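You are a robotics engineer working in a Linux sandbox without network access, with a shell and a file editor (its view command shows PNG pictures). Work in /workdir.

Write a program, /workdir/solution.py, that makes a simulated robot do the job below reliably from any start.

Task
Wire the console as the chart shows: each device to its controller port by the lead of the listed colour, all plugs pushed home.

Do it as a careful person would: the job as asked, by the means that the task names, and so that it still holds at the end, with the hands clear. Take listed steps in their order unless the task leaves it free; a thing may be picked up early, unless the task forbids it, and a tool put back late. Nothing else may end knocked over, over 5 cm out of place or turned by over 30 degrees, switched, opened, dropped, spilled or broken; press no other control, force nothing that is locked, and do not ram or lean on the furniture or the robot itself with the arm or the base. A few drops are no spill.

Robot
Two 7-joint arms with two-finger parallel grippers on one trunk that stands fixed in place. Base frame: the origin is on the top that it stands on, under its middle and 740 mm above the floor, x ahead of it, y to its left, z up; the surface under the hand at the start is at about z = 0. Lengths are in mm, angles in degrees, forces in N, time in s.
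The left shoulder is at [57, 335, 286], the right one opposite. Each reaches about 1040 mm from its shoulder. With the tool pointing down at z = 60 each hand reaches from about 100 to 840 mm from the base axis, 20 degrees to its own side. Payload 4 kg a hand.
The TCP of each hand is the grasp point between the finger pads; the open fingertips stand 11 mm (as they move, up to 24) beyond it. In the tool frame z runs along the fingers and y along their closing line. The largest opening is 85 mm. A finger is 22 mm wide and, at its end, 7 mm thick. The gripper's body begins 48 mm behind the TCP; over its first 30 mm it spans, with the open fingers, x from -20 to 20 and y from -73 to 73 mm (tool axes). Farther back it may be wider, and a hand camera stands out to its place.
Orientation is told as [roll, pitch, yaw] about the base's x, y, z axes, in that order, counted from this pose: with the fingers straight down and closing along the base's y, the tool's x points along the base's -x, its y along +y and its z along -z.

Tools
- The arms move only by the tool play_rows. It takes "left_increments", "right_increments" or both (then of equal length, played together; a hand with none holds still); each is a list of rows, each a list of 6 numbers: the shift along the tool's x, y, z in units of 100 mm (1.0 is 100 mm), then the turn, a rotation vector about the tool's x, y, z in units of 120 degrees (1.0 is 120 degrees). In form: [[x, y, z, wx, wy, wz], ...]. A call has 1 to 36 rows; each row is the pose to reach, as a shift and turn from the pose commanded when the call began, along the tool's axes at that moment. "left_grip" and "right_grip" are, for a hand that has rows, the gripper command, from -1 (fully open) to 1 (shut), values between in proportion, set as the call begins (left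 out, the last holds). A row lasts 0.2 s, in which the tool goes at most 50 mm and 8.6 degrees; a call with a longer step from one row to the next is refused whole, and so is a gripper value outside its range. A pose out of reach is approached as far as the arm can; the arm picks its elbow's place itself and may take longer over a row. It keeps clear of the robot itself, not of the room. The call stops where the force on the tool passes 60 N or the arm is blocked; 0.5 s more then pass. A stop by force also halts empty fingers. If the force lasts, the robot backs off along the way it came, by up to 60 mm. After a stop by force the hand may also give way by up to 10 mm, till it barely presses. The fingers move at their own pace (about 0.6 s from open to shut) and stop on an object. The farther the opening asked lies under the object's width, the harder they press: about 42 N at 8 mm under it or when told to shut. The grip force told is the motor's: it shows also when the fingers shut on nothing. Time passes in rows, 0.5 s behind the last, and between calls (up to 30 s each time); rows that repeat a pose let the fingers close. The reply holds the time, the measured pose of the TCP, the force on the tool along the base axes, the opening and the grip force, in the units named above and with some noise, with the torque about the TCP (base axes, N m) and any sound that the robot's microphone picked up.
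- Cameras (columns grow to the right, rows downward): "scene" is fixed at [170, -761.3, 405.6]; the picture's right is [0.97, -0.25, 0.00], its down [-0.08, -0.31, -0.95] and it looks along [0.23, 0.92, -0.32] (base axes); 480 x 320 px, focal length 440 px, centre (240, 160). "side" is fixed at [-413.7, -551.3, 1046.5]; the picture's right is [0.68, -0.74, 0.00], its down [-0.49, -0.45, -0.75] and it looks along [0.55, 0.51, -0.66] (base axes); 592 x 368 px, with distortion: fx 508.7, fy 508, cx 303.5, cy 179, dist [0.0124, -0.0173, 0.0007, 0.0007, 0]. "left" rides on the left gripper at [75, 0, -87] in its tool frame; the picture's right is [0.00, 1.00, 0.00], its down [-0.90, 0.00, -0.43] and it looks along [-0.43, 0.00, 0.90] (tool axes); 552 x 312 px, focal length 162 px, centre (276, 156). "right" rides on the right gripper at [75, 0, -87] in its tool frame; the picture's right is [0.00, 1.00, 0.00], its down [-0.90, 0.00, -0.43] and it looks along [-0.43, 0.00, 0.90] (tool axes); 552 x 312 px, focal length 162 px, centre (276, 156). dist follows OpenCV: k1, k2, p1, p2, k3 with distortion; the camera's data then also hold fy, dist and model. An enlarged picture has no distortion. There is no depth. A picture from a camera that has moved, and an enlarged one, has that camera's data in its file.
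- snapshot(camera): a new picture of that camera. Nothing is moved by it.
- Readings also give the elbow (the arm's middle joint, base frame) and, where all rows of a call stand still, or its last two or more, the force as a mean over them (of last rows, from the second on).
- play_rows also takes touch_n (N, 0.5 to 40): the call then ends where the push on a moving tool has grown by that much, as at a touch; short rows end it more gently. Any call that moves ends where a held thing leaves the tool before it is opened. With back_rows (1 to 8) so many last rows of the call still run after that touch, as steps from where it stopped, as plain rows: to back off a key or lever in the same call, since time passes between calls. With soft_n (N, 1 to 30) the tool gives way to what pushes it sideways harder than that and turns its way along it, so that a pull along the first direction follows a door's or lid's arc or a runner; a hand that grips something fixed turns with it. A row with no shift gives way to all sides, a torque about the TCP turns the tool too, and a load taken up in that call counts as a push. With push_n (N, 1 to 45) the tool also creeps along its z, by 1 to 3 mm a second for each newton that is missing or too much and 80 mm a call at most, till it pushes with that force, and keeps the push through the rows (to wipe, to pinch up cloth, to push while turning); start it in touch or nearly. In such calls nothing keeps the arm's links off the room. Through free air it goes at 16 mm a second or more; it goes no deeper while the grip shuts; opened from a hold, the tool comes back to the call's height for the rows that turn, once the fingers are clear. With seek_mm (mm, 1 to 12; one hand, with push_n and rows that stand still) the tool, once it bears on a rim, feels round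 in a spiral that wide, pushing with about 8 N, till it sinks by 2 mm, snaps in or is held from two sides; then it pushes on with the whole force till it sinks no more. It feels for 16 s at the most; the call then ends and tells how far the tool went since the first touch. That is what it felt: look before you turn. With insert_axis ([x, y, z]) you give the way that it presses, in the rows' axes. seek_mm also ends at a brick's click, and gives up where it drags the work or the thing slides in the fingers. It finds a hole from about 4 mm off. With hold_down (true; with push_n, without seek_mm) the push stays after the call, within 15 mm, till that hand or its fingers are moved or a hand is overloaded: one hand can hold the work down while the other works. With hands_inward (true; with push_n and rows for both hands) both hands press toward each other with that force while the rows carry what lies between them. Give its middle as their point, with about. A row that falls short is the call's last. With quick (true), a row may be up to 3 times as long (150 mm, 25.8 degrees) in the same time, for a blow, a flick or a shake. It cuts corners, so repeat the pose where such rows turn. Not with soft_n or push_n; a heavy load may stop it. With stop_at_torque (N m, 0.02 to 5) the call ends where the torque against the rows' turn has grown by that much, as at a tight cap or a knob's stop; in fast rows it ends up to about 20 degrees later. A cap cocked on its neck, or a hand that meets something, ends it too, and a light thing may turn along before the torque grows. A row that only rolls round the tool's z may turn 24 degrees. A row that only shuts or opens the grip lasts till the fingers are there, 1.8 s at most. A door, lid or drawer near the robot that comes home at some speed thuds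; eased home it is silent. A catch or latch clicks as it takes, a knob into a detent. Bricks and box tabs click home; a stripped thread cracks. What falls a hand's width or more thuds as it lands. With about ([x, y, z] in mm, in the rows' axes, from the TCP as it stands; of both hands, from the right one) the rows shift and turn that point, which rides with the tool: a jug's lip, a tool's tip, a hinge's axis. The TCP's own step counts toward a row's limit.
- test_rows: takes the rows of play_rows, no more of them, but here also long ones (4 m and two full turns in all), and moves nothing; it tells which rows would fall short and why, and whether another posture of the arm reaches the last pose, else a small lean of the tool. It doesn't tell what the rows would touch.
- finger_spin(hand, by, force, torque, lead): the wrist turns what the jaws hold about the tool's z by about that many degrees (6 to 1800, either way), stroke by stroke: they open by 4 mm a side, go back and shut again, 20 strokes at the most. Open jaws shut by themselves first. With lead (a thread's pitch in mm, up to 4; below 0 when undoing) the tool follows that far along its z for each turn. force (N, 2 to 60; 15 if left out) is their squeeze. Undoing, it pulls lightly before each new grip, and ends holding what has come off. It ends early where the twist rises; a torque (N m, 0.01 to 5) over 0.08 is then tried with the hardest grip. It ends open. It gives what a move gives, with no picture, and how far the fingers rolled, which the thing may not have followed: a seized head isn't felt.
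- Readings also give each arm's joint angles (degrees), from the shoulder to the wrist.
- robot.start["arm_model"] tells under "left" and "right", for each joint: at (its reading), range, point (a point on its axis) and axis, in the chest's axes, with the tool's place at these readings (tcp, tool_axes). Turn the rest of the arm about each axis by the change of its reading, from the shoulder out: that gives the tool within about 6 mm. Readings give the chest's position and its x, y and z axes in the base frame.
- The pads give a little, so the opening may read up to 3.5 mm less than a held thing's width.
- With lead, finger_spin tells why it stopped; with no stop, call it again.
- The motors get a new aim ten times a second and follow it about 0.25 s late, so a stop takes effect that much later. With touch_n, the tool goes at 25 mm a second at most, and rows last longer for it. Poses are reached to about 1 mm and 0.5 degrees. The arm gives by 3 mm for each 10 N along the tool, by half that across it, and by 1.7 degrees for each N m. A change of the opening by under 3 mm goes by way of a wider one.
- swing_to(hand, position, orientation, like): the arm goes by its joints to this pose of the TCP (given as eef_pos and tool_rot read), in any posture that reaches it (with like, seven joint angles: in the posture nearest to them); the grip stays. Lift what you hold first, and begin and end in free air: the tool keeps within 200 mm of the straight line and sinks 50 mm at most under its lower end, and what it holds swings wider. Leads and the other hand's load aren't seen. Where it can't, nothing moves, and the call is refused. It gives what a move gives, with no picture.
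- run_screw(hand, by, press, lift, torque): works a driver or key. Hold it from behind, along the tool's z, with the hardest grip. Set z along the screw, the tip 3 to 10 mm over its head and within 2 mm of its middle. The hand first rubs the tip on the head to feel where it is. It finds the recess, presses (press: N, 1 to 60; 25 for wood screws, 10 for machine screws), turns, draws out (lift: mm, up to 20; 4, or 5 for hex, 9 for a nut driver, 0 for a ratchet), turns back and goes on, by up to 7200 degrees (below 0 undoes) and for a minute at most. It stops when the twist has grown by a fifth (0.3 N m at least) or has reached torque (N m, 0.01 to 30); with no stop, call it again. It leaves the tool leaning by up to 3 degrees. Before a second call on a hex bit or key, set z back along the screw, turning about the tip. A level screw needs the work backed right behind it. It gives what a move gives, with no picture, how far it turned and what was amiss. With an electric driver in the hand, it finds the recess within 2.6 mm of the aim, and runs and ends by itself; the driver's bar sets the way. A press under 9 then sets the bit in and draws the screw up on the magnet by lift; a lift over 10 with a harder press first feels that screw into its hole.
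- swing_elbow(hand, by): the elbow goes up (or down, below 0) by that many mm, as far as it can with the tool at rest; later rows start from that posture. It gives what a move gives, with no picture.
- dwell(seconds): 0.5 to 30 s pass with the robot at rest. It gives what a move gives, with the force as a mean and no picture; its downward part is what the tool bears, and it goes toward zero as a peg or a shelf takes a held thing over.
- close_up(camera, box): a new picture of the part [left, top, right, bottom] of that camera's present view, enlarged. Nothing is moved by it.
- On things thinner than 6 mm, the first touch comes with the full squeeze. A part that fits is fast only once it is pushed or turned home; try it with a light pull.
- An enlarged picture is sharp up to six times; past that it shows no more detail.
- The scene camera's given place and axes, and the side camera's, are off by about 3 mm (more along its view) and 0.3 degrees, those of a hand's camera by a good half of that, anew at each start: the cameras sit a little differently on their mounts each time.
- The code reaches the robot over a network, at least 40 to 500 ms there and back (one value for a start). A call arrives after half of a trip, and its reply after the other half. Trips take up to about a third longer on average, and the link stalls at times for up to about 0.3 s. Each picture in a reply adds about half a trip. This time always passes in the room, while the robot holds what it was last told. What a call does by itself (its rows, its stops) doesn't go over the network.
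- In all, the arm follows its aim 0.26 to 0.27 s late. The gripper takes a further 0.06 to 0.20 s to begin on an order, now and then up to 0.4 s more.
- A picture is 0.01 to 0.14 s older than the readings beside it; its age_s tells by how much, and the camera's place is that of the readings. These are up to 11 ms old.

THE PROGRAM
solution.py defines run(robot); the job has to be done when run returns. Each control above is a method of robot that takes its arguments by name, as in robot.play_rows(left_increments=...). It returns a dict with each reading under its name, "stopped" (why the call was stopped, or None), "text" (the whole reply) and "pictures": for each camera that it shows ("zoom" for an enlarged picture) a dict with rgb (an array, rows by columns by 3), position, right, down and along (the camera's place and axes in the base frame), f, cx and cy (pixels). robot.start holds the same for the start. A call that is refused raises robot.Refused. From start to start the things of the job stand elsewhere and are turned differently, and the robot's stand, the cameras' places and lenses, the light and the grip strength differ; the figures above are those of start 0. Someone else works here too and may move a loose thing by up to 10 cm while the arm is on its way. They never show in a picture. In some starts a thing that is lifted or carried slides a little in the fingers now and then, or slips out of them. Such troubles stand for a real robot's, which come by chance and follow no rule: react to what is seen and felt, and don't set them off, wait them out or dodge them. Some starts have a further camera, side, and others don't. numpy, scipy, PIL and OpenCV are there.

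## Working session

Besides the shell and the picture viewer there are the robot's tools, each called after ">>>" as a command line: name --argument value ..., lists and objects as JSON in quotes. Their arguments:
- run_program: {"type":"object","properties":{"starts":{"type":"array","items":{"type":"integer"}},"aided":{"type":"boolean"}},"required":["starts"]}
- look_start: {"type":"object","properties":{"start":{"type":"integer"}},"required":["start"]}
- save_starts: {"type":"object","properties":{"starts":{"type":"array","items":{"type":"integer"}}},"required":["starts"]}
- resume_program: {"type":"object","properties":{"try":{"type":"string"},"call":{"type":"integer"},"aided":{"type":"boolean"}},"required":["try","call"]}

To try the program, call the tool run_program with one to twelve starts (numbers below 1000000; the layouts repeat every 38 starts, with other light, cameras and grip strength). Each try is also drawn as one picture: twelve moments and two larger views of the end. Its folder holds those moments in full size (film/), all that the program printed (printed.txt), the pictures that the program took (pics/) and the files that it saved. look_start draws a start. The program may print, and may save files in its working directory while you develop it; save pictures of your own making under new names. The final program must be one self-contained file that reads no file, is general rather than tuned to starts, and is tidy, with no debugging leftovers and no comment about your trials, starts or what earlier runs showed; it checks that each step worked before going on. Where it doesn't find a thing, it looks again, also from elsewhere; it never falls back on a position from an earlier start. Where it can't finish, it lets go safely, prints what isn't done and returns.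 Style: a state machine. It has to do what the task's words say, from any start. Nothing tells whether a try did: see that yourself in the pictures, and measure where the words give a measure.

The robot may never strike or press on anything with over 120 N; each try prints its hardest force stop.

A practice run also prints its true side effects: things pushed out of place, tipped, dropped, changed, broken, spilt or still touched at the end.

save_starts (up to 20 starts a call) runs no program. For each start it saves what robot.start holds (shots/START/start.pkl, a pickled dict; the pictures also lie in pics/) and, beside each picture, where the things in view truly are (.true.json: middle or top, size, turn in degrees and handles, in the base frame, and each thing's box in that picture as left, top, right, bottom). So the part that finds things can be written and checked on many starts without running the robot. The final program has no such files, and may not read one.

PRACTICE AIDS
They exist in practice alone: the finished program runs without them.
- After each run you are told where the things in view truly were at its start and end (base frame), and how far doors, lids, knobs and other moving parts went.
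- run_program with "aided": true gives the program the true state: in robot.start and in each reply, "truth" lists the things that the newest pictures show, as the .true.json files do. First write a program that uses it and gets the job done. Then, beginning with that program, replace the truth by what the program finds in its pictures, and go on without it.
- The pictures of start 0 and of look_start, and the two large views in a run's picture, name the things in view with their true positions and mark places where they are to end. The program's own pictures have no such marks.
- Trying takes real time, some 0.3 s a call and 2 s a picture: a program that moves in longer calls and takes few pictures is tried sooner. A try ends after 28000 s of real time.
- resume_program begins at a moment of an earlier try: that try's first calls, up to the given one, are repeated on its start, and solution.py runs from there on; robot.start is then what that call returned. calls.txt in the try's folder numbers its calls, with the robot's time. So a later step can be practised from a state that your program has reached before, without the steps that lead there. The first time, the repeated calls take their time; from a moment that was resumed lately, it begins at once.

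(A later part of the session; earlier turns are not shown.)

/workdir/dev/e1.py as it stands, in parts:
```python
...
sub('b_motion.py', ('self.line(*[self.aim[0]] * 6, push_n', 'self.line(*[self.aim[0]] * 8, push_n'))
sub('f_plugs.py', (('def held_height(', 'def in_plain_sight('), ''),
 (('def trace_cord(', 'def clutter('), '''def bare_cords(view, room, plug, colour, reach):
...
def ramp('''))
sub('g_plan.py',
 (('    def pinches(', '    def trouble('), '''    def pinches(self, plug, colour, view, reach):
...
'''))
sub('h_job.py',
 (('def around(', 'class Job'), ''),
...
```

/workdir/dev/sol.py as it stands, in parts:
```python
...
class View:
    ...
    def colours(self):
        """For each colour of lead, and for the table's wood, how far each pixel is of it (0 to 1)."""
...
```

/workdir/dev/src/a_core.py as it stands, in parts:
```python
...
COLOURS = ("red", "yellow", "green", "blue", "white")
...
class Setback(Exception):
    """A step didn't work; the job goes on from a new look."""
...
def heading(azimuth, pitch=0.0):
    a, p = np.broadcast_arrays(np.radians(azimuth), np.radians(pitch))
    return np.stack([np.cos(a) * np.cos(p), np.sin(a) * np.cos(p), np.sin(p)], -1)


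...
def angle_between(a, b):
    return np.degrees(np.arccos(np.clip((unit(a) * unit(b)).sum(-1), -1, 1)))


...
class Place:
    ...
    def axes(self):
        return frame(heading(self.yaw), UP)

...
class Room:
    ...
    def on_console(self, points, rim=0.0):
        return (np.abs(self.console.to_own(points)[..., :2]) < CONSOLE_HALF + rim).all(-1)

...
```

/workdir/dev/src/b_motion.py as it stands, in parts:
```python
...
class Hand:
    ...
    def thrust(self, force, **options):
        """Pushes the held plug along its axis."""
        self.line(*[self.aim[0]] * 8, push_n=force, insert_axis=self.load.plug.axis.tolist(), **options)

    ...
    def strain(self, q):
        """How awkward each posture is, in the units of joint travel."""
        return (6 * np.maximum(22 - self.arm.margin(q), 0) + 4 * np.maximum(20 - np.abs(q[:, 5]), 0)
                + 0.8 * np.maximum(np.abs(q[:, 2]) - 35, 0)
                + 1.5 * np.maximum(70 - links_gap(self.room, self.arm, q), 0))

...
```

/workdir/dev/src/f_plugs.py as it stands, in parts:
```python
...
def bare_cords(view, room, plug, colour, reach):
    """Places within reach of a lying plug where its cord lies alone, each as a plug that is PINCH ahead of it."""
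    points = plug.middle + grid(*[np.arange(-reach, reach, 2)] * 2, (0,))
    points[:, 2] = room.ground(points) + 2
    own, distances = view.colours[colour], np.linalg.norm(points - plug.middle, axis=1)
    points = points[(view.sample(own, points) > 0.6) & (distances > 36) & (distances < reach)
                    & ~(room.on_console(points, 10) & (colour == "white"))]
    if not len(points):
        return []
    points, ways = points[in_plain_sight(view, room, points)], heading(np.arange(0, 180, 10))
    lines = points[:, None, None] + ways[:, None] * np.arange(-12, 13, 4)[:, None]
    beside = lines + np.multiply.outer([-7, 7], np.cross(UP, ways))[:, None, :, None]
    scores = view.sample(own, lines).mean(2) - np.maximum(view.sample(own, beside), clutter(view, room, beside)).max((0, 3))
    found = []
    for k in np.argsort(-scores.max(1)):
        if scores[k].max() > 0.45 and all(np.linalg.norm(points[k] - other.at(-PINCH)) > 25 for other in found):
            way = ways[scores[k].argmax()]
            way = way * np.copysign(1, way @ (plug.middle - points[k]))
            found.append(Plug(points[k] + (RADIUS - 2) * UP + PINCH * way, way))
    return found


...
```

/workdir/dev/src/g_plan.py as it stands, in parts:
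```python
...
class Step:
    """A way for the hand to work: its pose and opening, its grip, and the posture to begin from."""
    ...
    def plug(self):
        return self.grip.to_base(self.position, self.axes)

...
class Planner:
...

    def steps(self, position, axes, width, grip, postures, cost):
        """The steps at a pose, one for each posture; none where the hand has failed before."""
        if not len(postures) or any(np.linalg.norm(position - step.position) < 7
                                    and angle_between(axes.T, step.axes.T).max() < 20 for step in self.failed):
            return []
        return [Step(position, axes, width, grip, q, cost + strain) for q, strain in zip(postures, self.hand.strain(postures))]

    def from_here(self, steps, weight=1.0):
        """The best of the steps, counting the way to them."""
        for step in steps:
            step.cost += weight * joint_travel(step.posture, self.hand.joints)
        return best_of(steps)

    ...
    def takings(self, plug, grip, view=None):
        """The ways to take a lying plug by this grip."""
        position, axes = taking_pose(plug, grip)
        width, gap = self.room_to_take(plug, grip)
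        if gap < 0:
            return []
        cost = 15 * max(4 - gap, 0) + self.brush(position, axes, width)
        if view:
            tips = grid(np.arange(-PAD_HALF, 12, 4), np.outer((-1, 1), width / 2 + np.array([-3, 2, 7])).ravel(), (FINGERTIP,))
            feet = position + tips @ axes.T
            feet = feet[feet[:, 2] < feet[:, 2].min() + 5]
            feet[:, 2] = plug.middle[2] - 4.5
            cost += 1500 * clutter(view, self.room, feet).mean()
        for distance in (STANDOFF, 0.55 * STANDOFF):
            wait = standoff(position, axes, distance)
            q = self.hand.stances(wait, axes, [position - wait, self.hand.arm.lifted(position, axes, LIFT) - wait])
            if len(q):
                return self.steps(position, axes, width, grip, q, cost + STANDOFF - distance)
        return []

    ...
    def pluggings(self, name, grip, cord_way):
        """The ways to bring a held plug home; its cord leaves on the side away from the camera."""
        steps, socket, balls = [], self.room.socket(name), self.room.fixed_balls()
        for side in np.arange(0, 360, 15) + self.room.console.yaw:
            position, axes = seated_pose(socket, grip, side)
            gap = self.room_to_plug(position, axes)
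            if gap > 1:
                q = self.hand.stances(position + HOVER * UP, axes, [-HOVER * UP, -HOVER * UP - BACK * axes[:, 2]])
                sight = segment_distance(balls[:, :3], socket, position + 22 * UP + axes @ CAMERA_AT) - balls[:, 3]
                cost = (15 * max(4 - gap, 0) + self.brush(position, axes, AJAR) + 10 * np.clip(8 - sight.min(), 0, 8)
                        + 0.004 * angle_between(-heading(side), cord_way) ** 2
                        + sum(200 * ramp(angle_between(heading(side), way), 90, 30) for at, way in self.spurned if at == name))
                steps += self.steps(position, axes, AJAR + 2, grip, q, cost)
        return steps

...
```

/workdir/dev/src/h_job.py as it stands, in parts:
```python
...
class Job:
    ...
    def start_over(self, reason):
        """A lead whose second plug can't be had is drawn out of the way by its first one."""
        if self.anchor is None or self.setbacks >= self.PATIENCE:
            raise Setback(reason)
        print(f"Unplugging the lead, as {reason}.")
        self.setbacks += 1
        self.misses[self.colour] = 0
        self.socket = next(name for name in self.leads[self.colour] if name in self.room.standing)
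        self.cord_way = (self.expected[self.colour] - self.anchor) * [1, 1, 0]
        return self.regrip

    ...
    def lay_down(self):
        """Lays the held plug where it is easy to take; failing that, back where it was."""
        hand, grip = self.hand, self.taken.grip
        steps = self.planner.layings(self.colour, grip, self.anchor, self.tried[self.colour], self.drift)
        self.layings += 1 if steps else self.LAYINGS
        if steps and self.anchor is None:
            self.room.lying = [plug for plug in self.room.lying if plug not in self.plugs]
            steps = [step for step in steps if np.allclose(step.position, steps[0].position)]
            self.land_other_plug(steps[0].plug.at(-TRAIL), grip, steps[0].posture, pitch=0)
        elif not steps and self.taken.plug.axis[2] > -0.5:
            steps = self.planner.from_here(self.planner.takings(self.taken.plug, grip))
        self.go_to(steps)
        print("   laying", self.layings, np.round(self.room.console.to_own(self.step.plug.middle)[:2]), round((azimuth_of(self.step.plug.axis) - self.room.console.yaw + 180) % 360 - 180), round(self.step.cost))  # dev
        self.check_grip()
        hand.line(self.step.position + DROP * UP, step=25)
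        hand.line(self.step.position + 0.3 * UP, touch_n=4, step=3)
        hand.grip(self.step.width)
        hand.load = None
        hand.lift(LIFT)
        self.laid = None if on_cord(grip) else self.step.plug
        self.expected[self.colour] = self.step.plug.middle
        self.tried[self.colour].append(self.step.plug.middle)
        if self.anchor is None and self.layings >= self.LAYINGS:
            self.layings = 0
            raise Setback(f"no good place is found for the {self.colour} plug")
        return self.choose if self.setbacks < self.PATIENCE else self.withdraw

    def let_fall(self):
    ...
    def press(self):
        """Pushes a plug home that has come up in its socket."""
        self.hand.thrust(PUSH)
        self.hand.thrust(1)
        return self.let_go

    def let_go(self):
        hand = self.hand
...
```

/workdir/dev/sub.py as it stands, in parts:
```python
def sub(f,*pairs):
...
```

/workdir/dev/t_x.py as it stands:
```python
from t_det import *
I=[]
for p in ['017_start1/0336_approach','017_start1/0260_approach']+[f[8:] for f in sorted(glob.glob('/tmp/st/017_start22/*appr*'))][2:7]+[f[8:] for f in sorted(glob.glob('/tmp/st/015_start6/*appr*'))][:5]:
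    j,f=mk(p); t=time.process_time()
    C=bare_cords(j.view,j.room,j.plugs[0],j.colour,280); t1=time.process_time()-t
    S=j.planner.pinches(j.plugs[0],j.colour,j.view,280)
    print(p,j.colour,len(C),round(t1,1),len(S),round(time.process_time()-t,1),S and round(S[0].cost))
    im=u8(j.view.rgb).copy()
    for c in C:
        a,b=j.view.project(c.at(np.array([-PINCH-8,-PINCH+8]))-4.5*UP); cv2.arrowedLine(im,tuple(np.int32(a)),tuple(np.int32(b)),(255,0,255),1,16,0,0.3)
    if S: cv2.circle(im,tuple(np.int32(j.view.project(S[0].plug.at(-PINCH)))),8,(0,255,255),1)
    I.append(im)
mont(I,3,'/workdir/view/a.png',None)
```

```bash
cd /workdir/dev; cat > /tmp/e.py <<'E'
from sub import sub
sub('f_plugs.py',
('''    own, distances = view.colours[colour], np.linalg.norm(points - plug.middle, axis=1)
''','''    others = np.max([view.colours[name] for name in COLOURS if name not in (colour, "white")], 0)
    own = view.colours[colour] * (1 - cv2.dilate(others, np.ones((7, 7))))
    distances = np.linalg.norm(points - plug.middle, axis=1)
'''),
('''room.on_console(points, 10) & (colour == "white"))]''','''room.on_console(points, 25) & (colour == "white"))]'''))
sub('g_plan.py',
(('    def steps(self, position','    def from_here'),'''    def has_failed(self, position, axes):
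        """Whether the hand has failed at this pose before."""
        return any(np.linalg.norm(position - step.position) < 7 and angle_between(axes.T, step.axes.T).max() < 20
                   for step in self.failed)

    def steps(self, position, axes, width, grip, postures, cost):
        """The steps at a pose, one for each posture."""
        strains = self.hand.strain(postures) if len(postures) else ()
        return [Step(position, axes, width, grip, q, cost + strain) for q, strain in zip(postures, strains)]

'''),
('''        if gap < 0:
            return []
''','''        if gap < 0 or self.has_failed(position, axes):
            return []
'''),
('''                        + 0.004 * angle_between(-heading(side), cord_way) ** 2
''','''                        + 0.004 * angle_between(-heading(side), cord_way) ** 2 + 300 * self.has_failed(position, axes)
'''))
sub('h_job.py',
('''        if self.anchor is None or self.setbacks >= self.PATIENCE:
            raise Setback(reason)
''','''        self.layings = 0
        if self.anchor is None or self.setbacks >= self.PATIENCE:
            raise Setback(reason)
'''),
('''        self.hand.thrust(1)
        return self.let_go
''','''        self.hand.thrust(1)
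        del self.raised[self.socket]
        return self.let_go
'''))
E
python3 /tmp/e.py 2>&1 || (cp /tmp/e.py ./e_tmp.py && python3 e_tmp.py; rm e_tmp.py); ./build.sh wrap.py; python3 t_x.py; sed -n 255,277p src/h_job.py
```

```text
Traceback (most recent call last):
  File "/tmp/e.py", line 1, in <module>
    from sub import sub
ModuleNotFoundError: No module named 'sub'
017_start1/0336_approach yellow 3 0.2 0 0.9 []
017_start1/0260_approach yellow 7 0.2 0 1.5 []
017_start22/0080_approach.pkl red 10 0.2 12 3.4 375
017_start22/0102_approach.pkl red 5 0.1 12 1.1 576
017_start22/0107_approach.pkl yellow 3 0.2 12 1.2 467
017_start22/0138_approach.pkl yellow 9 0.2 12 2.0 321
017_start22/0175_approach.pkl red 6 0.1 12 1.4 575
015_start6/0024_approach.pkl white 9 0.4 12 4.3 356
015_start6/0056_approach.pkl white 6 0.2 12 2.0 359
015_start6/0083_approach.pkl red 10 0.2 12 4.2 439
015_start6/0122_approach.pkl red 6 0.1 12 1.8 322
015_start6/0186_approach.pkl red 6 0.1 12 2.2 373
    def close_on(self, plug, anchor):
        """Shuts the fingers on a plug that is at this place in the tool frame."""
        self.hand.grip(0)
        least, most = girths(self.step.grip)
        if not least < self.hand.width < most:
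            raise Setback(f"the fingers closed to {self.hand.width:.0f} mm, not on a plug")
        self.hand.load = Load(Plug(plug.middle * [1, 0, 1], unit(plug.axis * [1, 0, 1])), anchor)
        self.taken, self.laid, self.pushes, self.surveyed = self.step, None, 0, False

    def check_grip(self):
        if self.hand.width < girths(self.taken.grip)[0]:
            self.hand.load = None
            self.hand.grip(AJAR)
            self.expected[self.colour] = self.hand.pose[0]
            raise Setback(f"the {self.colour} plug slipped out of the fingers")

    def regrip(self):
        """Takes hold of a plug that stands in its socket."""
        hand, grip = self.hand, grip_of(PLUGGING_SLANTS[0], back=2)
        self.go_over_socket(grip)
        position = self.step.position + self.raised.get(self.socket, 0) * UP
        hand.line(position - BACK * self.step.axes[:, 2], width=self.step.width, step=20)
        if not hand.line(position, step=4, touch_n=8):
```

View /workdir/view/a.png

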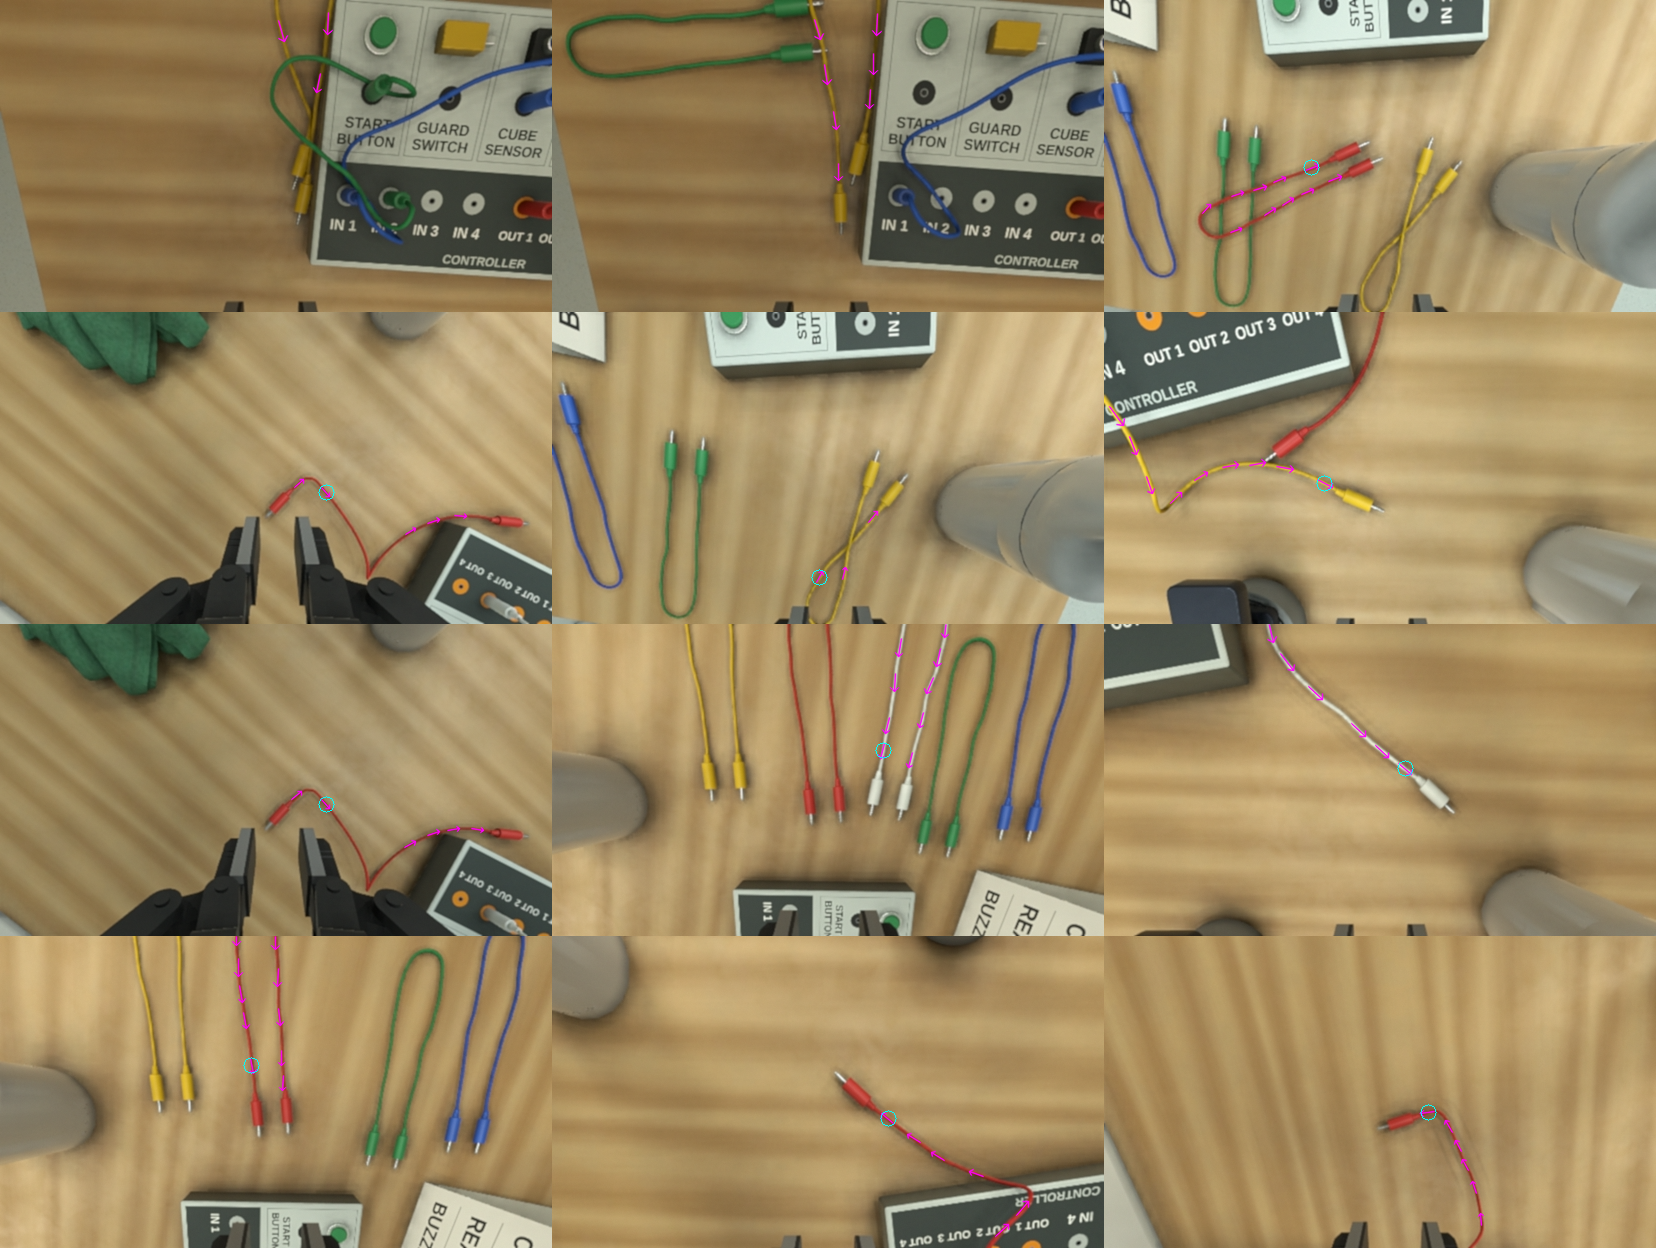

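>>> run_program --starts '[1,7,10,11,13,14,15,16]'

```text
start 1: the program ran to its end; ended at 832 s after 536 calls; force stops 0; side effects: none; picture: runs/018_start1/film.png
truly, at the start (base frame, mm): green lead middle [395.0, 304.0, 2.0]; green plug middle [386.0, 185.0, 7.0], turned -6.0 degrees; green plug middle [421.0, 188.0, 7.0], turned 2.0 degrees; yellow lead middle [158.0, 297.0, 2.0]; yellow plug middle [104.0, 192.0, 7.0], turned -27.0 degrees; yellow plug middle [137.0, 180.0, 7.0], turned -53.0 degrees; blue lead middle [542.0, 300.0, 2.0]; blue plug middle [527.0, 181.0, 7.0], turned -175.0 degrees; blue plug middle [562.0, 182.0, 7.0], turned -6.0 degrees; white lead middle [339.0, 307.0, 2.0]; white plug middle [316.0, 191.0, 7.0], turned -162.0 degrees; white plug middle [351.0, 188.0, 7.0], turned -10.0 degrees; red lead middle [281.0, 311.0, 2.0]; red plug middle [240.0, 198.0, 7.0], turned -106.0 degrees; red plug middle [274.0, 191.0, 7.0], turned -15.0 degrees; wiring console middle [297.0, -37.0, 32.0], turned -94.0 degrees
truly, at the end (base frame, mm): green lead middle [297.0, 12.0, 90.0]; green plug middle [346.0, 84.0, 58.0], turned 143.0 degrees; green plug middle [264.0, 62.0, 58.0], turned 157.0 degrees; yellow lead middle [254.0, 35.0, 79.0]; yellow plug middle [341.0, 22.0, 58.0], turned 101.0 degrees; yellow plug middle [259.0, -12.0, 58.0], turned 171.0 degrees; blue lead middle [280.0, 13.0, 84.0]; blue plug middle [337.0, -39.0, 58.0], turned -4.0 degrees; blue plug middle [267.0, 99.0, 58.0], turned -169.0 degrees; white lead middle [315.0, -176.0, 62.0]; white plug middle [333.0, -101.0, 58.0], turned -78.0 degrees; white plug middle [251.0, -130.0, 58.0], turned 35.0 degrees; red lead middle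 [263.0, -134.0, 87.0]; red plug middle [256.0, -56.0, 58.0], turned 44.0 degrees; red plug middle [329.0, -163.0, 58.0], turned -24.0 degrees; wiring console middle [297.0, -37.0, 32.0], turned -94.0 degrees
truly, parts that move: door lever turns from 0 (shut) to 40 (open) degrees: -0 at the start, -0 to -0 on the way, -0 at the end
                                                                                                                                                                                                                                                                                                                                                                                                                                                                                                                                                                                                                                                                                                                                                                                                                                                                                                                                                                                                                                                                                                                                                                                                                                                                                                                                                                                                                                                                                                                                                                                                                                                                                                                                                                                                                                                                                                                                                                                                                                                                                                                                              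                                                                                                                                                                                                                                                                                                                                                                                                                                          real 1370 s

start 7: the program ran to its end; ended at 802 s after 422 calls; force stops 0; side effects: none; picture: runs/018_start7/film.png
truly, at the start (base frame, mm): green lead middle [410.0, 395.0, 2.0]; green plug middle [391.0, 277.0, 7.0], turned -137.0 degrees; green plug middle [426.0, 277.0, 7.0], turned -5.0 degrees; yellow lead middle [186.0, 365.0, 2.0]; yellow plug middle [139.0, 255.0, 7.0], turned -28.0 degrees; yellow plug middle [173.0, 246.0, 7.0], turned -28.0 degrees; blue lead middle [501.0, 399.0, 2.0]; blue plug middle [522.0, 282.0, 7.0], turned -158.0 degrees; blue plug middle [555.0, 293.0, 7.0], turned 12.0 degrees; white lead middle [317.0, 367.0, 2.0]; white plug middle [323.0, 247.0, 7.0], turned -65.0 degrees; white plug middle [357.0, 254.0, 7.0], turned 7.0 degrees; red lead middle [254.0, 406.0, 2.0]; red plug middle [229.0, 289.0, 7.0], turned -157.0 degrees; red plug middle [263.0, 287.0, 7.0], turned -7.0 degrees; wiring chart middle [559.0, 21.0, 133.0], turned -93.0 degrees
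truly, at the end (base frame, mm): green lead middle [294.0, 174.0, 57.0]; green plug middle [283.0, 118.0, 58.0], turned 52.0 degrees; green plug middle [366.0, 134.0, 58.0], turned 71.0 degrees; yellow lead middle [303.0, 100.0, 65.0]; yellow plug middle [272.0, 45.0, 58.0], turned 164.0 degrees; yellow plug middle [357.0, 72.0, 58.0], turned 70.0 degrees; blue lead middle [276.0, 48.0, 88.0]; blue plug middle [348.0, 11.0, 58.0], turned 15.0 degrees; blue plug middle [288.0, 155.0, 58.0], turned 97.0 degrees; white lead middle [316.0, -103.0, 73.0]; white plug middle [255.0, -73.0, 58.0], turned -152.0 degrees; white plug middle [339.0, -50.0, 58.0], turned -15.0 degrees; red lead middle [284.0, -87.0, 62.0]; red plug middle [266.0, 0.0, 58.0], turned 73.0 degrees; red plug middle [330.0, -112.0, 58.0], turned -22.0 degrees; wiring console middle [309.0, 17.0, 32.0], turned -98.0 degrees
truly, parts that move: door lever turns from 0 (shut) to 40 (open) degrees: -0 at the start, -0 to -0 on the way, -0 at the end
                                                                                                                                                                                                                                                                                                                                                                                                                                                                                                                                                                                                                                                                                                                                                                                                                                                                                                                                                                                                                                                                                                                                                                                                                                                                                                                                                                                                                      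                                                                                                                                                                                                                                                                                                                                                                                                                                                                                                                                                                                                                                                                                                                                                                                                                                                                                                                                                                                                                                                                                                                                                                  real 1187 s

start 10: the program ran to its end; ended at 832 s after 464 calls; force stops 0; side effects: none; picture: runs/018_start10/film.png
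truly, at the start (base frame, mm): green lead middle [574.0, 209.0, 2.0]; green plug middle [478.0, 138.0, 7.0], turned 179.0 degrees; green plug middle [502.0, 113.0, 7.0], turned -50.0 degrees; yellow lead middle [385.0, 414.0, 2.0]; yellow plug middle [314.0, 319.0, 7.0], turned -36.0 degrees; yellow plug middle [345.0, 302.0, 7.0], turned -62.0 degrees; blue lead middle [652.0, 100.0, 2.0]; blue plug middle [565.0, 19.0, 7.0], turned 145.0 degrees; blue plug middle [592.0, -3.0, 7.0], turned -46.0 degrees; white lead middle [516.0, 254.0, 2.0]; white plug middle [420.0, 183.0, 7.0], turned -109.0 degrees; white plug middle [445.0, 158.0, 7.0], turned -50.0 degrees; red lead middle [470.0, 343.0, 2.0]; red plug middle [385.0, 258.0, 7.0], turned 167.0 degrees; red plug middle [413.0, 238.0, 7.0], turned -40.0 degrees; wiring console middle [271.0, 40.0, 32.0], turned -138.0 degrees
truly, at the end (base frame, mm): green lead middle [310.0, 68.0, 84.0]; green plug middle [317.0, 134.0, 58.0], turned 37.0 degrees; green plug middle [390.0, 93.0, 58.0], turned 55.0 degrees; yellow lead middle [341.0, 84.0, 69.0]; yellow plug middle [261.0, 85.0, 58.0], turned 49.0 degrees; yellow plug middle [344.0, 52.0, 58.0], turned -115.0 degrees; blue lead middle [364.0, 47.0, 86.0]; blue plug middle [298.0, 10.0, 58.0], turned 24.0 degrees; blue plug middle [344.0, 159.0, 58.0], turned 24.0 degrees; white lead middle [184.0, -79.0, 68.0]; white plug middle [252.0, -31.0, 58.0], turned -117.0 degrees; white plug middle [173.0, 6.0, 58.0], turned -111.0 degrees; red lead middle [159.0, -42.0, 72.0]; red plug middle [206.0, -72.0, 58.0], turned -117.0 degrees; red plug middle [228.0, 55.0, 58.0], turned -112.0 degrees; wiring console middle [271.0, 40.0, 32.0], turned -138.0 degrees
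                                                                                                                                                                                                                                                                                                                                                                                                                                                                                                                                                                                                                                                                                                                                                                                                                                                                                                                                                                                                                                                                                                                                                                                                                                                                                                                                                                                                                                                                                                                                                                                                                                                                                                                                                                                                                                                                                                                                                                                                                                                                                                                                                                                                                                                                                                                                                                                                                                                                                                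                                                                                        real 1400 s

start 11: the program ran to its end; ended at 825 s after 432 calls; force stops 0; side effects: none; picture: runs/018_start11/film.png
truly, at the start (base frame, mm): green lead middle [572.0, 209.0, 2.0]; green plug middle [478.0, 135.0, 7.0], turned -180.0 degrees; green plug middle [504.0, 111.0, 7.0], turned -47.0 degrees; yellow lead middle [362.0, 397.0, 2.0]; yellow plug middle [270.0, 322.0, 7.0], turned -50.0 degrees; yellow plug middle [296.0, 298.0, 7.0], turned -76.0 degrees; blue lead middle [639.0, 83.0, 2.0]; blue plug middle [526.0, 42.0, 7.0], turned 122.0 degrees; blue plug middle [543.0, 12.0, 7.0], turned -69.0 degrees; white lead middle [533.0, 276.0, 3.0]; white plug middle [454.0, 200.0, 7.0], turned -9.0 degrees; white plug middle [468.0, 169.0, 7.0], turned -46.0 degrees; red lead middle [474.0, 275.0, 3.0]; red plug middle [368.0, 215.0, 6.0], turned -56.0 degrees; red plug middle [392.0, 192.0, 7.0], turned -53.0 degrees; wiring console middle [256.0, 17.0, 32.0], turned -131.0 degrees
truly, at the end (base frame, mm): green lead middle [358.0, 136.0, 67.0]; green plug middle [289.0, 116.0, 58.0], turned 120.0 degrees; green plug middle [368.0, 85.0, 58.0], turned 4.0 degrees; yellow lead middle [297.0, 64.0, 78.0]; yellow plug middle [327.0, 38.0, 58.0], turned 72.0 degrees; yellow plug middle [241.0, 60.0, 58.0], turned -162.0 degrees; blue lead middle [231.0, 63.0, 92.0]; blue plug middle [287.0, -9.0, 58.0], turned -134.0 degrees; blue plug middle [313.0, 144.0, 58.0], turned -142.0 degrees; white lead middle [174.0, -97.0, 57.0]; white plug middle [163.0, -30.0, 58.0], turned -145.0 degrees; white plug middle [246.0, -56.0, 58.0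], turned 4.0 degrees; red lead middle [147.0, -39.0, 79.0]; red plug middle [211.0, 26.0, 58.0], turned 112.0 degrees; red plug middle [206.0, -103.0, 58.0], turned -138.0 degrees; wiring console middle [256.0, 17.0, 32.0], turned -131.0 degrees
                                                                                                                                                                                                                                                                                                                                                                                                                                                                                                                                                                                                                                                                                                                                                                                                                                                                                                                                                                                                                                                                                                                                                                                                                                                                                                                                                                                                                                                                                                                                                                                                                                                                                                                                                                                                                                                                                                                                                                                                                                                                                                                                                                                                                                         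                                                                                                                                                                                                                                                                                                                                               real 1275 s

start 13: the program ran to its end; ended at 979 s after 760 calls; force stops 0; side effects: none; picture: runs/018_start13/film.png
truly, at the start (base frame, mm): green lead middle [458.0, 397.0, 2.0]; green plug middle [440.0, 279.0, 7.0], turned -15.0 degrees; green plug middle [474.0, 279.0, 7.0], turned -4.0 degrees; yellow lead middle [217.0, 414.0, 2.0]; yellow plug middle [180.0, 300.0, 7.0], turned -18.0 degrees; yellow plug middle [214.0, 295.0, 7.0], turned -44.0 degrees; blue lead middle [502.0, 369.0, 4.0]; blue plug middle [546.0, 257.0, 7.0], turned -152.0 degrees; blue plug middle [574.0, 275.0, 7.0], turned -147.0 degrees; white lead middle [398.0, 389.0, 2.0]; white plug middle [366.0, 274.0, 7.0], turned -147.0 degrees; white plug middle [400.0, 269.0, 7.0], turned -12.0 degrees; red lead middle [323.0, 428.0, 2.0]; red plug middle [285.0, 315.0, 7.0], turned -166.0 degrees; red plug middle [320.0, 309.0, 7.0], turned -14.0 degrees; wiring console middle [347.0, 8.0, 32.0], turned -102.0 degrees
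truly, at the end (base frame, mm): green lead middle [340.0, 148.0, 86.0]; green plug middle [328.0, 111.0, 58.0], turned 149.0 degrees; green plug middle [412.0, 121.0, 58.0], turned 95.0 degrees; yellow lead middle [325.0, 91.0, 75.0]; yellow plug middle [399.0, 61.0, 58.0], turned 105.0 degrees; yellow plug middle [313.0, 38.0, 58.0], turned -156.0 degrees; blue lead middle [321.0, 88.0, 82.0]; blue plug middle [386.0, 0.0, 58.0], turned 66.0 degrees; blue plug middle [335.0, 147.0, 58.0], turned 110.0 degrees; white lead middle [338.0, -132.0, 55.0]; white plug middle [288.0, -78.0, 58.0], turned -144.0 degrees; white plug middle [374.0, -61.0, 58.0], turned 47.0 degrees; red lead middle [315.0, -122.0, 76.0]; red plug middle [361.0, -121.0, 58.0], turned -84.0 degrees; red plug middle [303.0, -6.0, 58.0], turned 8.0 degrees; wiring console middle [347.0, 8.0, 32.0], turned -102.0 degrees
                                                                                                                                                                                                                                                                                                                                                                                                                                                                                                                                                                                                                                                                                                                                                                                                                                                                                                                                                                                                                                                                                                                                                                                                                                                                                                                                                                                                                                                                                                                                                     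                                                                                                                                                                                                                                                                                                                                                                                                                                                                                                                                                                                                                                                                                                                                                                                                                                                                                                                                                                                                                                   real 1737 s

start 14: the program ran to its end; ended at 1379 s after 706 calls; force stops 0; side effects: none; picture: runs/018_start14/film.png
truly, at the start (base frame, mm): green lead middle [403.0, 317.0, 2.0]; green plug middle [384.0, 199.0, 7.0], turned -137.0 degrees; green plug middle [418.0, 199.0, 7.0], turned -5.0 degrees; yellow lead middle [221.0, 293.0, 3.0]; yellow plug middle [175.0, 178.0, 6.0], turned -19.0 degrees; yellow plug middle [206.0, 180.0, 6.0], turned -13.0 degrees; blue lead middle [494.0, 289.0, 2.0]; blue plug middle [456.0, 176.0, 7.0], turned 173.0 degrees; blue plug middle [490.0, 170.0, 7.0], turned -17.0 degrees; white lead middle [337.0, 288.0, 2.0]; white plug middle [313.0, 171.0, 7.0], turned -139.0 degrees; white plug middle [348.0, 169.0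, 7.0], turned -7.0 degrees; red lead middle [265.0, 295.0, 3.0]; red plug middle [248.0, 177.0, 7.0], turned -179.0 degrees; red plug middle [282.0, 177.0, 7.0], turned -73.0 degrees; wiring console middle [303.0, -46.0, 32.0], turned -88.0 degrees
truly, at the end (base frame, mm): green lead middle [274.0, 22.0, 130.0]; green plug middle [260.0, 50.0, 58.0], turned 91.0 degrees; green plug middle [339.0, 80.0, 58.0], turned 27.0 degrees; yellow lead middle [296.0, 13.0, 82.0]; yellow plug middle [262.0, -24.0, 58.0], turned -148.0 degrees; yellow plug middle [341.0, 18.0, 58.0], turned -165.0 degrees; blue lead middle [351.0, 2.0, 88.0]; blue plug middle [343.0, -44.0, 58.0], turned -19.0 degrees; blue plug middle [259.0, 86.0, 58.0], turned 59.0 degrees; white lead middle [319.0, -184.0, 61.0]; white plug middle [345.0, -106.0, 58.0], turned 150.0 degrees; white plug middle [267.0, -143.0, 58.0], turned -140.0 degrees; red lead middle [290.0, -175.0, 67.0]; red plug middle [264.0, -69.0, 58.0], turned 67.0 degrees; red plug middle [347.0, -168.0, 58.0], turned -92.0 degrees; wiring console middle [303.0, -46.0, 32.0], turned -88.0 degrees
truly, parts that move: door lever turns from 0 (shut) to 40 (open) degrees: -0 at the start, -0 to -0 on the way, -0 at the end
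                                                                                                                                                                                                                                                                                                                                                                                                                                                                                                                                                                                                                                                                                                                                                                                                                                                                                                                                                                                                                                                                                                                                                                                                                                                                                                                                                                                                                                                                                                                                                                                                                                                                                                                                                                                                                                                                                                                                                                                                                                                                                                                                                                                                                                                                                                                                                                                                                                                                                                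                                                                                        real 2154 s

start 15: the program ran to its end; ended at 968 s after 529 calls; force stops 0; side effects: none; picture: runs/018_start15/film.png
truly, at the start (base frame, mm): green lead middle [563.0, 201.0, 2.0]; green plug middle [470.0, 127.0, 7.0], turned -179.0 degrees; green plug middle [495.0, 103.0, 7.0], turned -47.0 degrees; yellow lead middle [410.0, 349.0, 2.0]; yellow plug middle [310.0, 284.0, 7.0], turned -57.0 degrees; yellow plug middle [333.0, 258.0, 7.0], turned -82.0 degrees; blue lead middle [642.0, 135.0, 2.0]; blue plug middle [557.0, 52.0, 7.0], turned 146.0 degrees; blue plug middle [584.0, 31.0, 7.0], turned -44.0 degrees; white lead middle [533.0, 265.0, 2.0]; white plug middle [436.0, 196.0, 7.0], turned 178.0 degrees; white plug middle [460.0, 170.0, 7.0], turned -51.0 degrees; red lead middle [497.0, 320.0, 2.0]; red plug middle [394.0, 260.0, 7.0], turned 153.0 degrees; red plug middle [416.0, 233.0, 7.0], turned -55.0 degrees; wiring chart middle [400.0, -196.0, 133.0], turned -137.0 degrees
truly, at the end (base frame, mm): green lead middle [274.0, 95.0, 75.0]; green plug middle [372.0, 85.0, 58.0], turned -146.0 degrees; green plug middle [294.0, 118.0, 58.0], turned 164.0 degrees; yellow lead middle [338.0, 79.0, 78.0]; yellow plug middle [245.0, 63.0, 58.0], turned -159.0 degrees; yellow plug middle [331.0, 39.0, 58.0], turned 35.0 degrees; blue lead middle [255.0, 61.0, 71.0]; blue plug middle [319.0, 146.0, 58.0], turned 170.0 degrees; blue plug middle [290.0, -7.0, 58.0], turned 7.0 degrees; white lead middle [174.0, -96.0, 55.0]; white plug middle [166.0, -25.0, 58.0], turned -150.0 degrees; white plug middle [248.0, -53.0, 58.0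], turned -88.0 degrees; red lead middle [213.0, -49.0, 89.0]; red plug middle [207.0, -99.0, 58.0], turned 155.0 degrees; red plug middle [215.0, 30.0, 58.0], turned 134.0 degrees; wiring console middle [260.0, 20.0, 32.0], turned -132.0 degrees
                                                                                                                                                                                                                                                                                                                                                                                                                                                                                                                                                                                                                                                                                                                                                                                                                                                                                                                                                                                                                                                                                                                                                                                                                                                                                                                                                                                                                                                                                                                                                                                                                                                                                                                                                                                                                                                                                                                                                                                                                                                                                                                                                                                                                                         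                                                                                                                                                                                                                                                                                                                                               real 1576 s

start 16: the program ran to its end; ended at 1304 s after 693 calls; force stops 2, the hardest at 60 N; side effects: none; picture: runs/018_start16/film.png
truly, at the start (base frame, mm): green lead middle [404.0, 291.0, 2.0]; green plug middle [384.0, 172.0, 7.0], turned -29.0 degrees; green plug middle [418.0, 174.0, 7.0], turned -2.0 degrees; yellow lead middle [209.0, 294.0, 2.0]; yellow plug middle [180.0, 178.0, 7.0], turned -19.0 degrees; yellow plug middle [215.0, 175.0, 7.0], turned -19.0 degrees; blue lead middle [438.0, 325.0, 3.0]; blue plug middle [479.0, 216.0, 6.0], turned -151.0 degrees; blue plug middle [512.0, 228.0, 6.0], turned -149.0 degrees; white lead middle [335.0, 294.0, 2.0]; white plug middle [318.0, 177.0, 7.0], turned -64.0 degrees; white plug middle [352.0, 177.0, 7.0], turned -5.0 degrees; red lead middle [264.0, 289.0, 2.0]; red plug middle [246.0, 171.0, 7.0], turned -156.0 degrees; red plug middle [281.0, 170.0, 7.0], turned -4.0 degrees; door lever middle [722.0, 711.0, 281.0], turned to -0.0 degrees (shut 0.0, open 40.0)
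truly, at the end (base frame, mm): green lead middle [277.0, 11.0, 77.0]; green plug middle [263.0, 43.0, 58.0], turned 52.0 degrees; green plug middle [346.0, 56.0, 58.0], turned 53.0 degrees; yellow lead middle [256.0, -29.0, 72.0]; yellow plug middle [250.0, -30.0, 58.0], turned -57.0 degrees; yellow plug middle [336.0, -5.0, 58.0], turned -84.0 degrees; blue lead middle [272.0, -26.0, 76.0]; blue plug middle [325.0, -66.0, 58.0], turned 165.0 degrees; blue plug middle [269.0, 79.0, 58.0], turned -174.0 degrees; white lead middle [289.0, -196.0, 68.0]; white plug middle [229.0, -147.0, 58.0], turned -134.0 degrees; white plug middle [314.0, -127.0, 58.0], turned 49.0 degrees; red lead middle [231.0, -155.0, 66.0]; red plug middle [242.0, -75.0, 58.0], turned 75.0 degrees; red plug middle [303.0, -188.0, 58.0], turned -98.0 degrees; wiring console middle [285.0, -59.0, 32.0], turned -100.0 degrees
truly, parts that move: door lever turns from 0 (shut) to 40 (open) degrees: -0 at the start, -0 to -0 on the way, -0 at the end
                                                                                                                                                                                                                                                                                                                                                                                                                                                                                                                                                                                                                                                                                                                                                                                                                                                                                                                                                                                                                                                                                                                                                                                                                                                                                                                                                                                                             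                                                                                                                                                                                                                                                                                                                                                                                                                                                                                                                                                                                                                                                                                                                                                                                                                                                                                                                                                                                                                                                                                                                                                                           real 2162 s
```

```bash
cd /workdir/dev; cp -r src src_v7a; for s in 1 7 10 11 13 14 15 16; do echo "== $s"; grep -E "Setback|pinched|Unplug|anew|Not done|wired|choked|detour|skipped|MISSED|Traceback|heights|CORD" ../runs/018_start$s/printed.txt | cut -c1-130 | uniq -c; done
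```

```text
== 1
      5    detour 0.6
      1    detour 1.0
      5    detour 0.6
      1    heights [np.float64(1.0), np.float64(2.0), np.float64(-1.0), np.float64(0.0), np.float64(-1.0), np.float64(-2.0), np.float64(-1
      1 The console is wired as the chart shows.
== 7
      2    detour 0.6
      1    choked
      3    detour 0.6
      1    heights [np.float64(2.0), np.float64(0.0), np.float64(0.0), np.float64(0.0), np.float64(-1.0), np.float64(0.0), np.float64(-1.0
      1 The console is wired as the chart shows.
== 10
      4    detour 0.6
      1    heights [np.float64(1.0), np.float64(0.0), np.float64(-2.0), np.float64(0.0), np.float64(-2.0), np.float64(-1.0), np.float64(-2
      1 The console is wired as the chart shows.
== 11
      1    detour 0.6
      1    heights [np.float64(3.0), np.float64(3.0), np.float64(0.0), np.float64(0.0), np.float64(3.0), np.float64(-1.0), np.float64(-1.0
      1 The console is wired as the chart shows.
== 13
      1    detour 0.6
      1 Taking white at [ 284. -254.] slant 50 cost 441 False CORD
      5    detour 0.6
      1 Setback in 'choke_up': the blue plug slipped out of the fingers.
      1    detour 0.6
      1    heights [np.float64(2.0), np.float64(2.0), np.float64(0.0), np.float64(0.0), np.float64(0.0), np.float64(-1.0), np.float64(-1.0
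      1 The console is wired as the chart shows.
== 14
      1 Unplugging the lead, as the hand has no room at the white plug.
      1    detour 0.6
      1 Setback in 'gauge': the hand has no room at READY LAMP.
      1 Unplugging the lead, as no loose white plug is found.
      1 Unplugging the lead, as the hand has no room at the white plug.
      6    detour 0.6
      1    detour 1.0
      1    detour 1.6
      1    detour 0.6
      1    detour 1.0
      1    detour 0.6
      1    heights [np.float64(2.0), np.float64(1.0), np.float64(0.0), np.float64(-1.0), np.float64(0.0), np.float64(-2.0), np.float64(0.0
      1 The console is wired as the chart shows.
== 15
      2    detour 0.6
      1 Unplugging the lead, as the hand has no room at the red plug.
      2    detour 0.6
      1    detour 1.0
      1    detour 1.6
      1 Setback in 'take': the fingers came down on something.
      1 Taking green at [-219.   89.] slant 90 cost 317 False CORD
      2    detour 0.6
      1    detour 1.0
      1    detour 1.6
      1    heights [np.float64(1.0), np.float64(0.0), np.float64(-1.0), np.float64(-2.0), np.float64(-2.0), np.float64(-1.0), np.float64(-
      1 The console is wired as the chart shows.
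== 16
      1 Unplugging the lead, as the hand has no room at the white plug.
      3    detour 0.6
      1    skipped [ 236. -340.  250.]
      1    skipped [ 236. -340.  200.]
      2    detour 0.6
      1    skipped [ 231. -367.  250.]
      1    detour 0.6
      1 Setback in 'lay_down': a cord holds the hand back.
      1 Setback in 'lay_down': a swing ended early: stopped (left hand): the arm was blocked (forearm on something outside); the commanded
      3 Setback in 'lay_down': a swing ended early: stopped (left hand): the arm was blocked (hand on something outside); the commanded po
      1 Setback in 'approach': the hand has no room at the blue plug.
      1    detour 0.6
      1    detour 1.0
      2    detour 0.6
      1 Taking yellow at [-363.  297.] slant 90 cost 392 False CORD
      1 Setback in 'lay_down': a swing ended early: stopped (left hand): the force on the tool passed its limit at 60 N (the readings are 
      1 Taking blue at [-320.  176.] slant 90 cost 319 False CORD
      1 Taking yellow at [-231.  313.] slant 90 cost 362 False CORD
      1 Setback in 'take': the fingers closed to 0 mm, not on a plug.
      1 Taking yellow at [-206.  310.] slant 90 cost 360 False CORD
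      2    detour 0.6
      1    heights [np.float64(1.0), np.float64(1.0), np.float64(-1.0), np.float64(-1.0), np.float64(-1.0), np.float64(-1.0), np.float64(-
      1 The console is wired as the chart shows.
```

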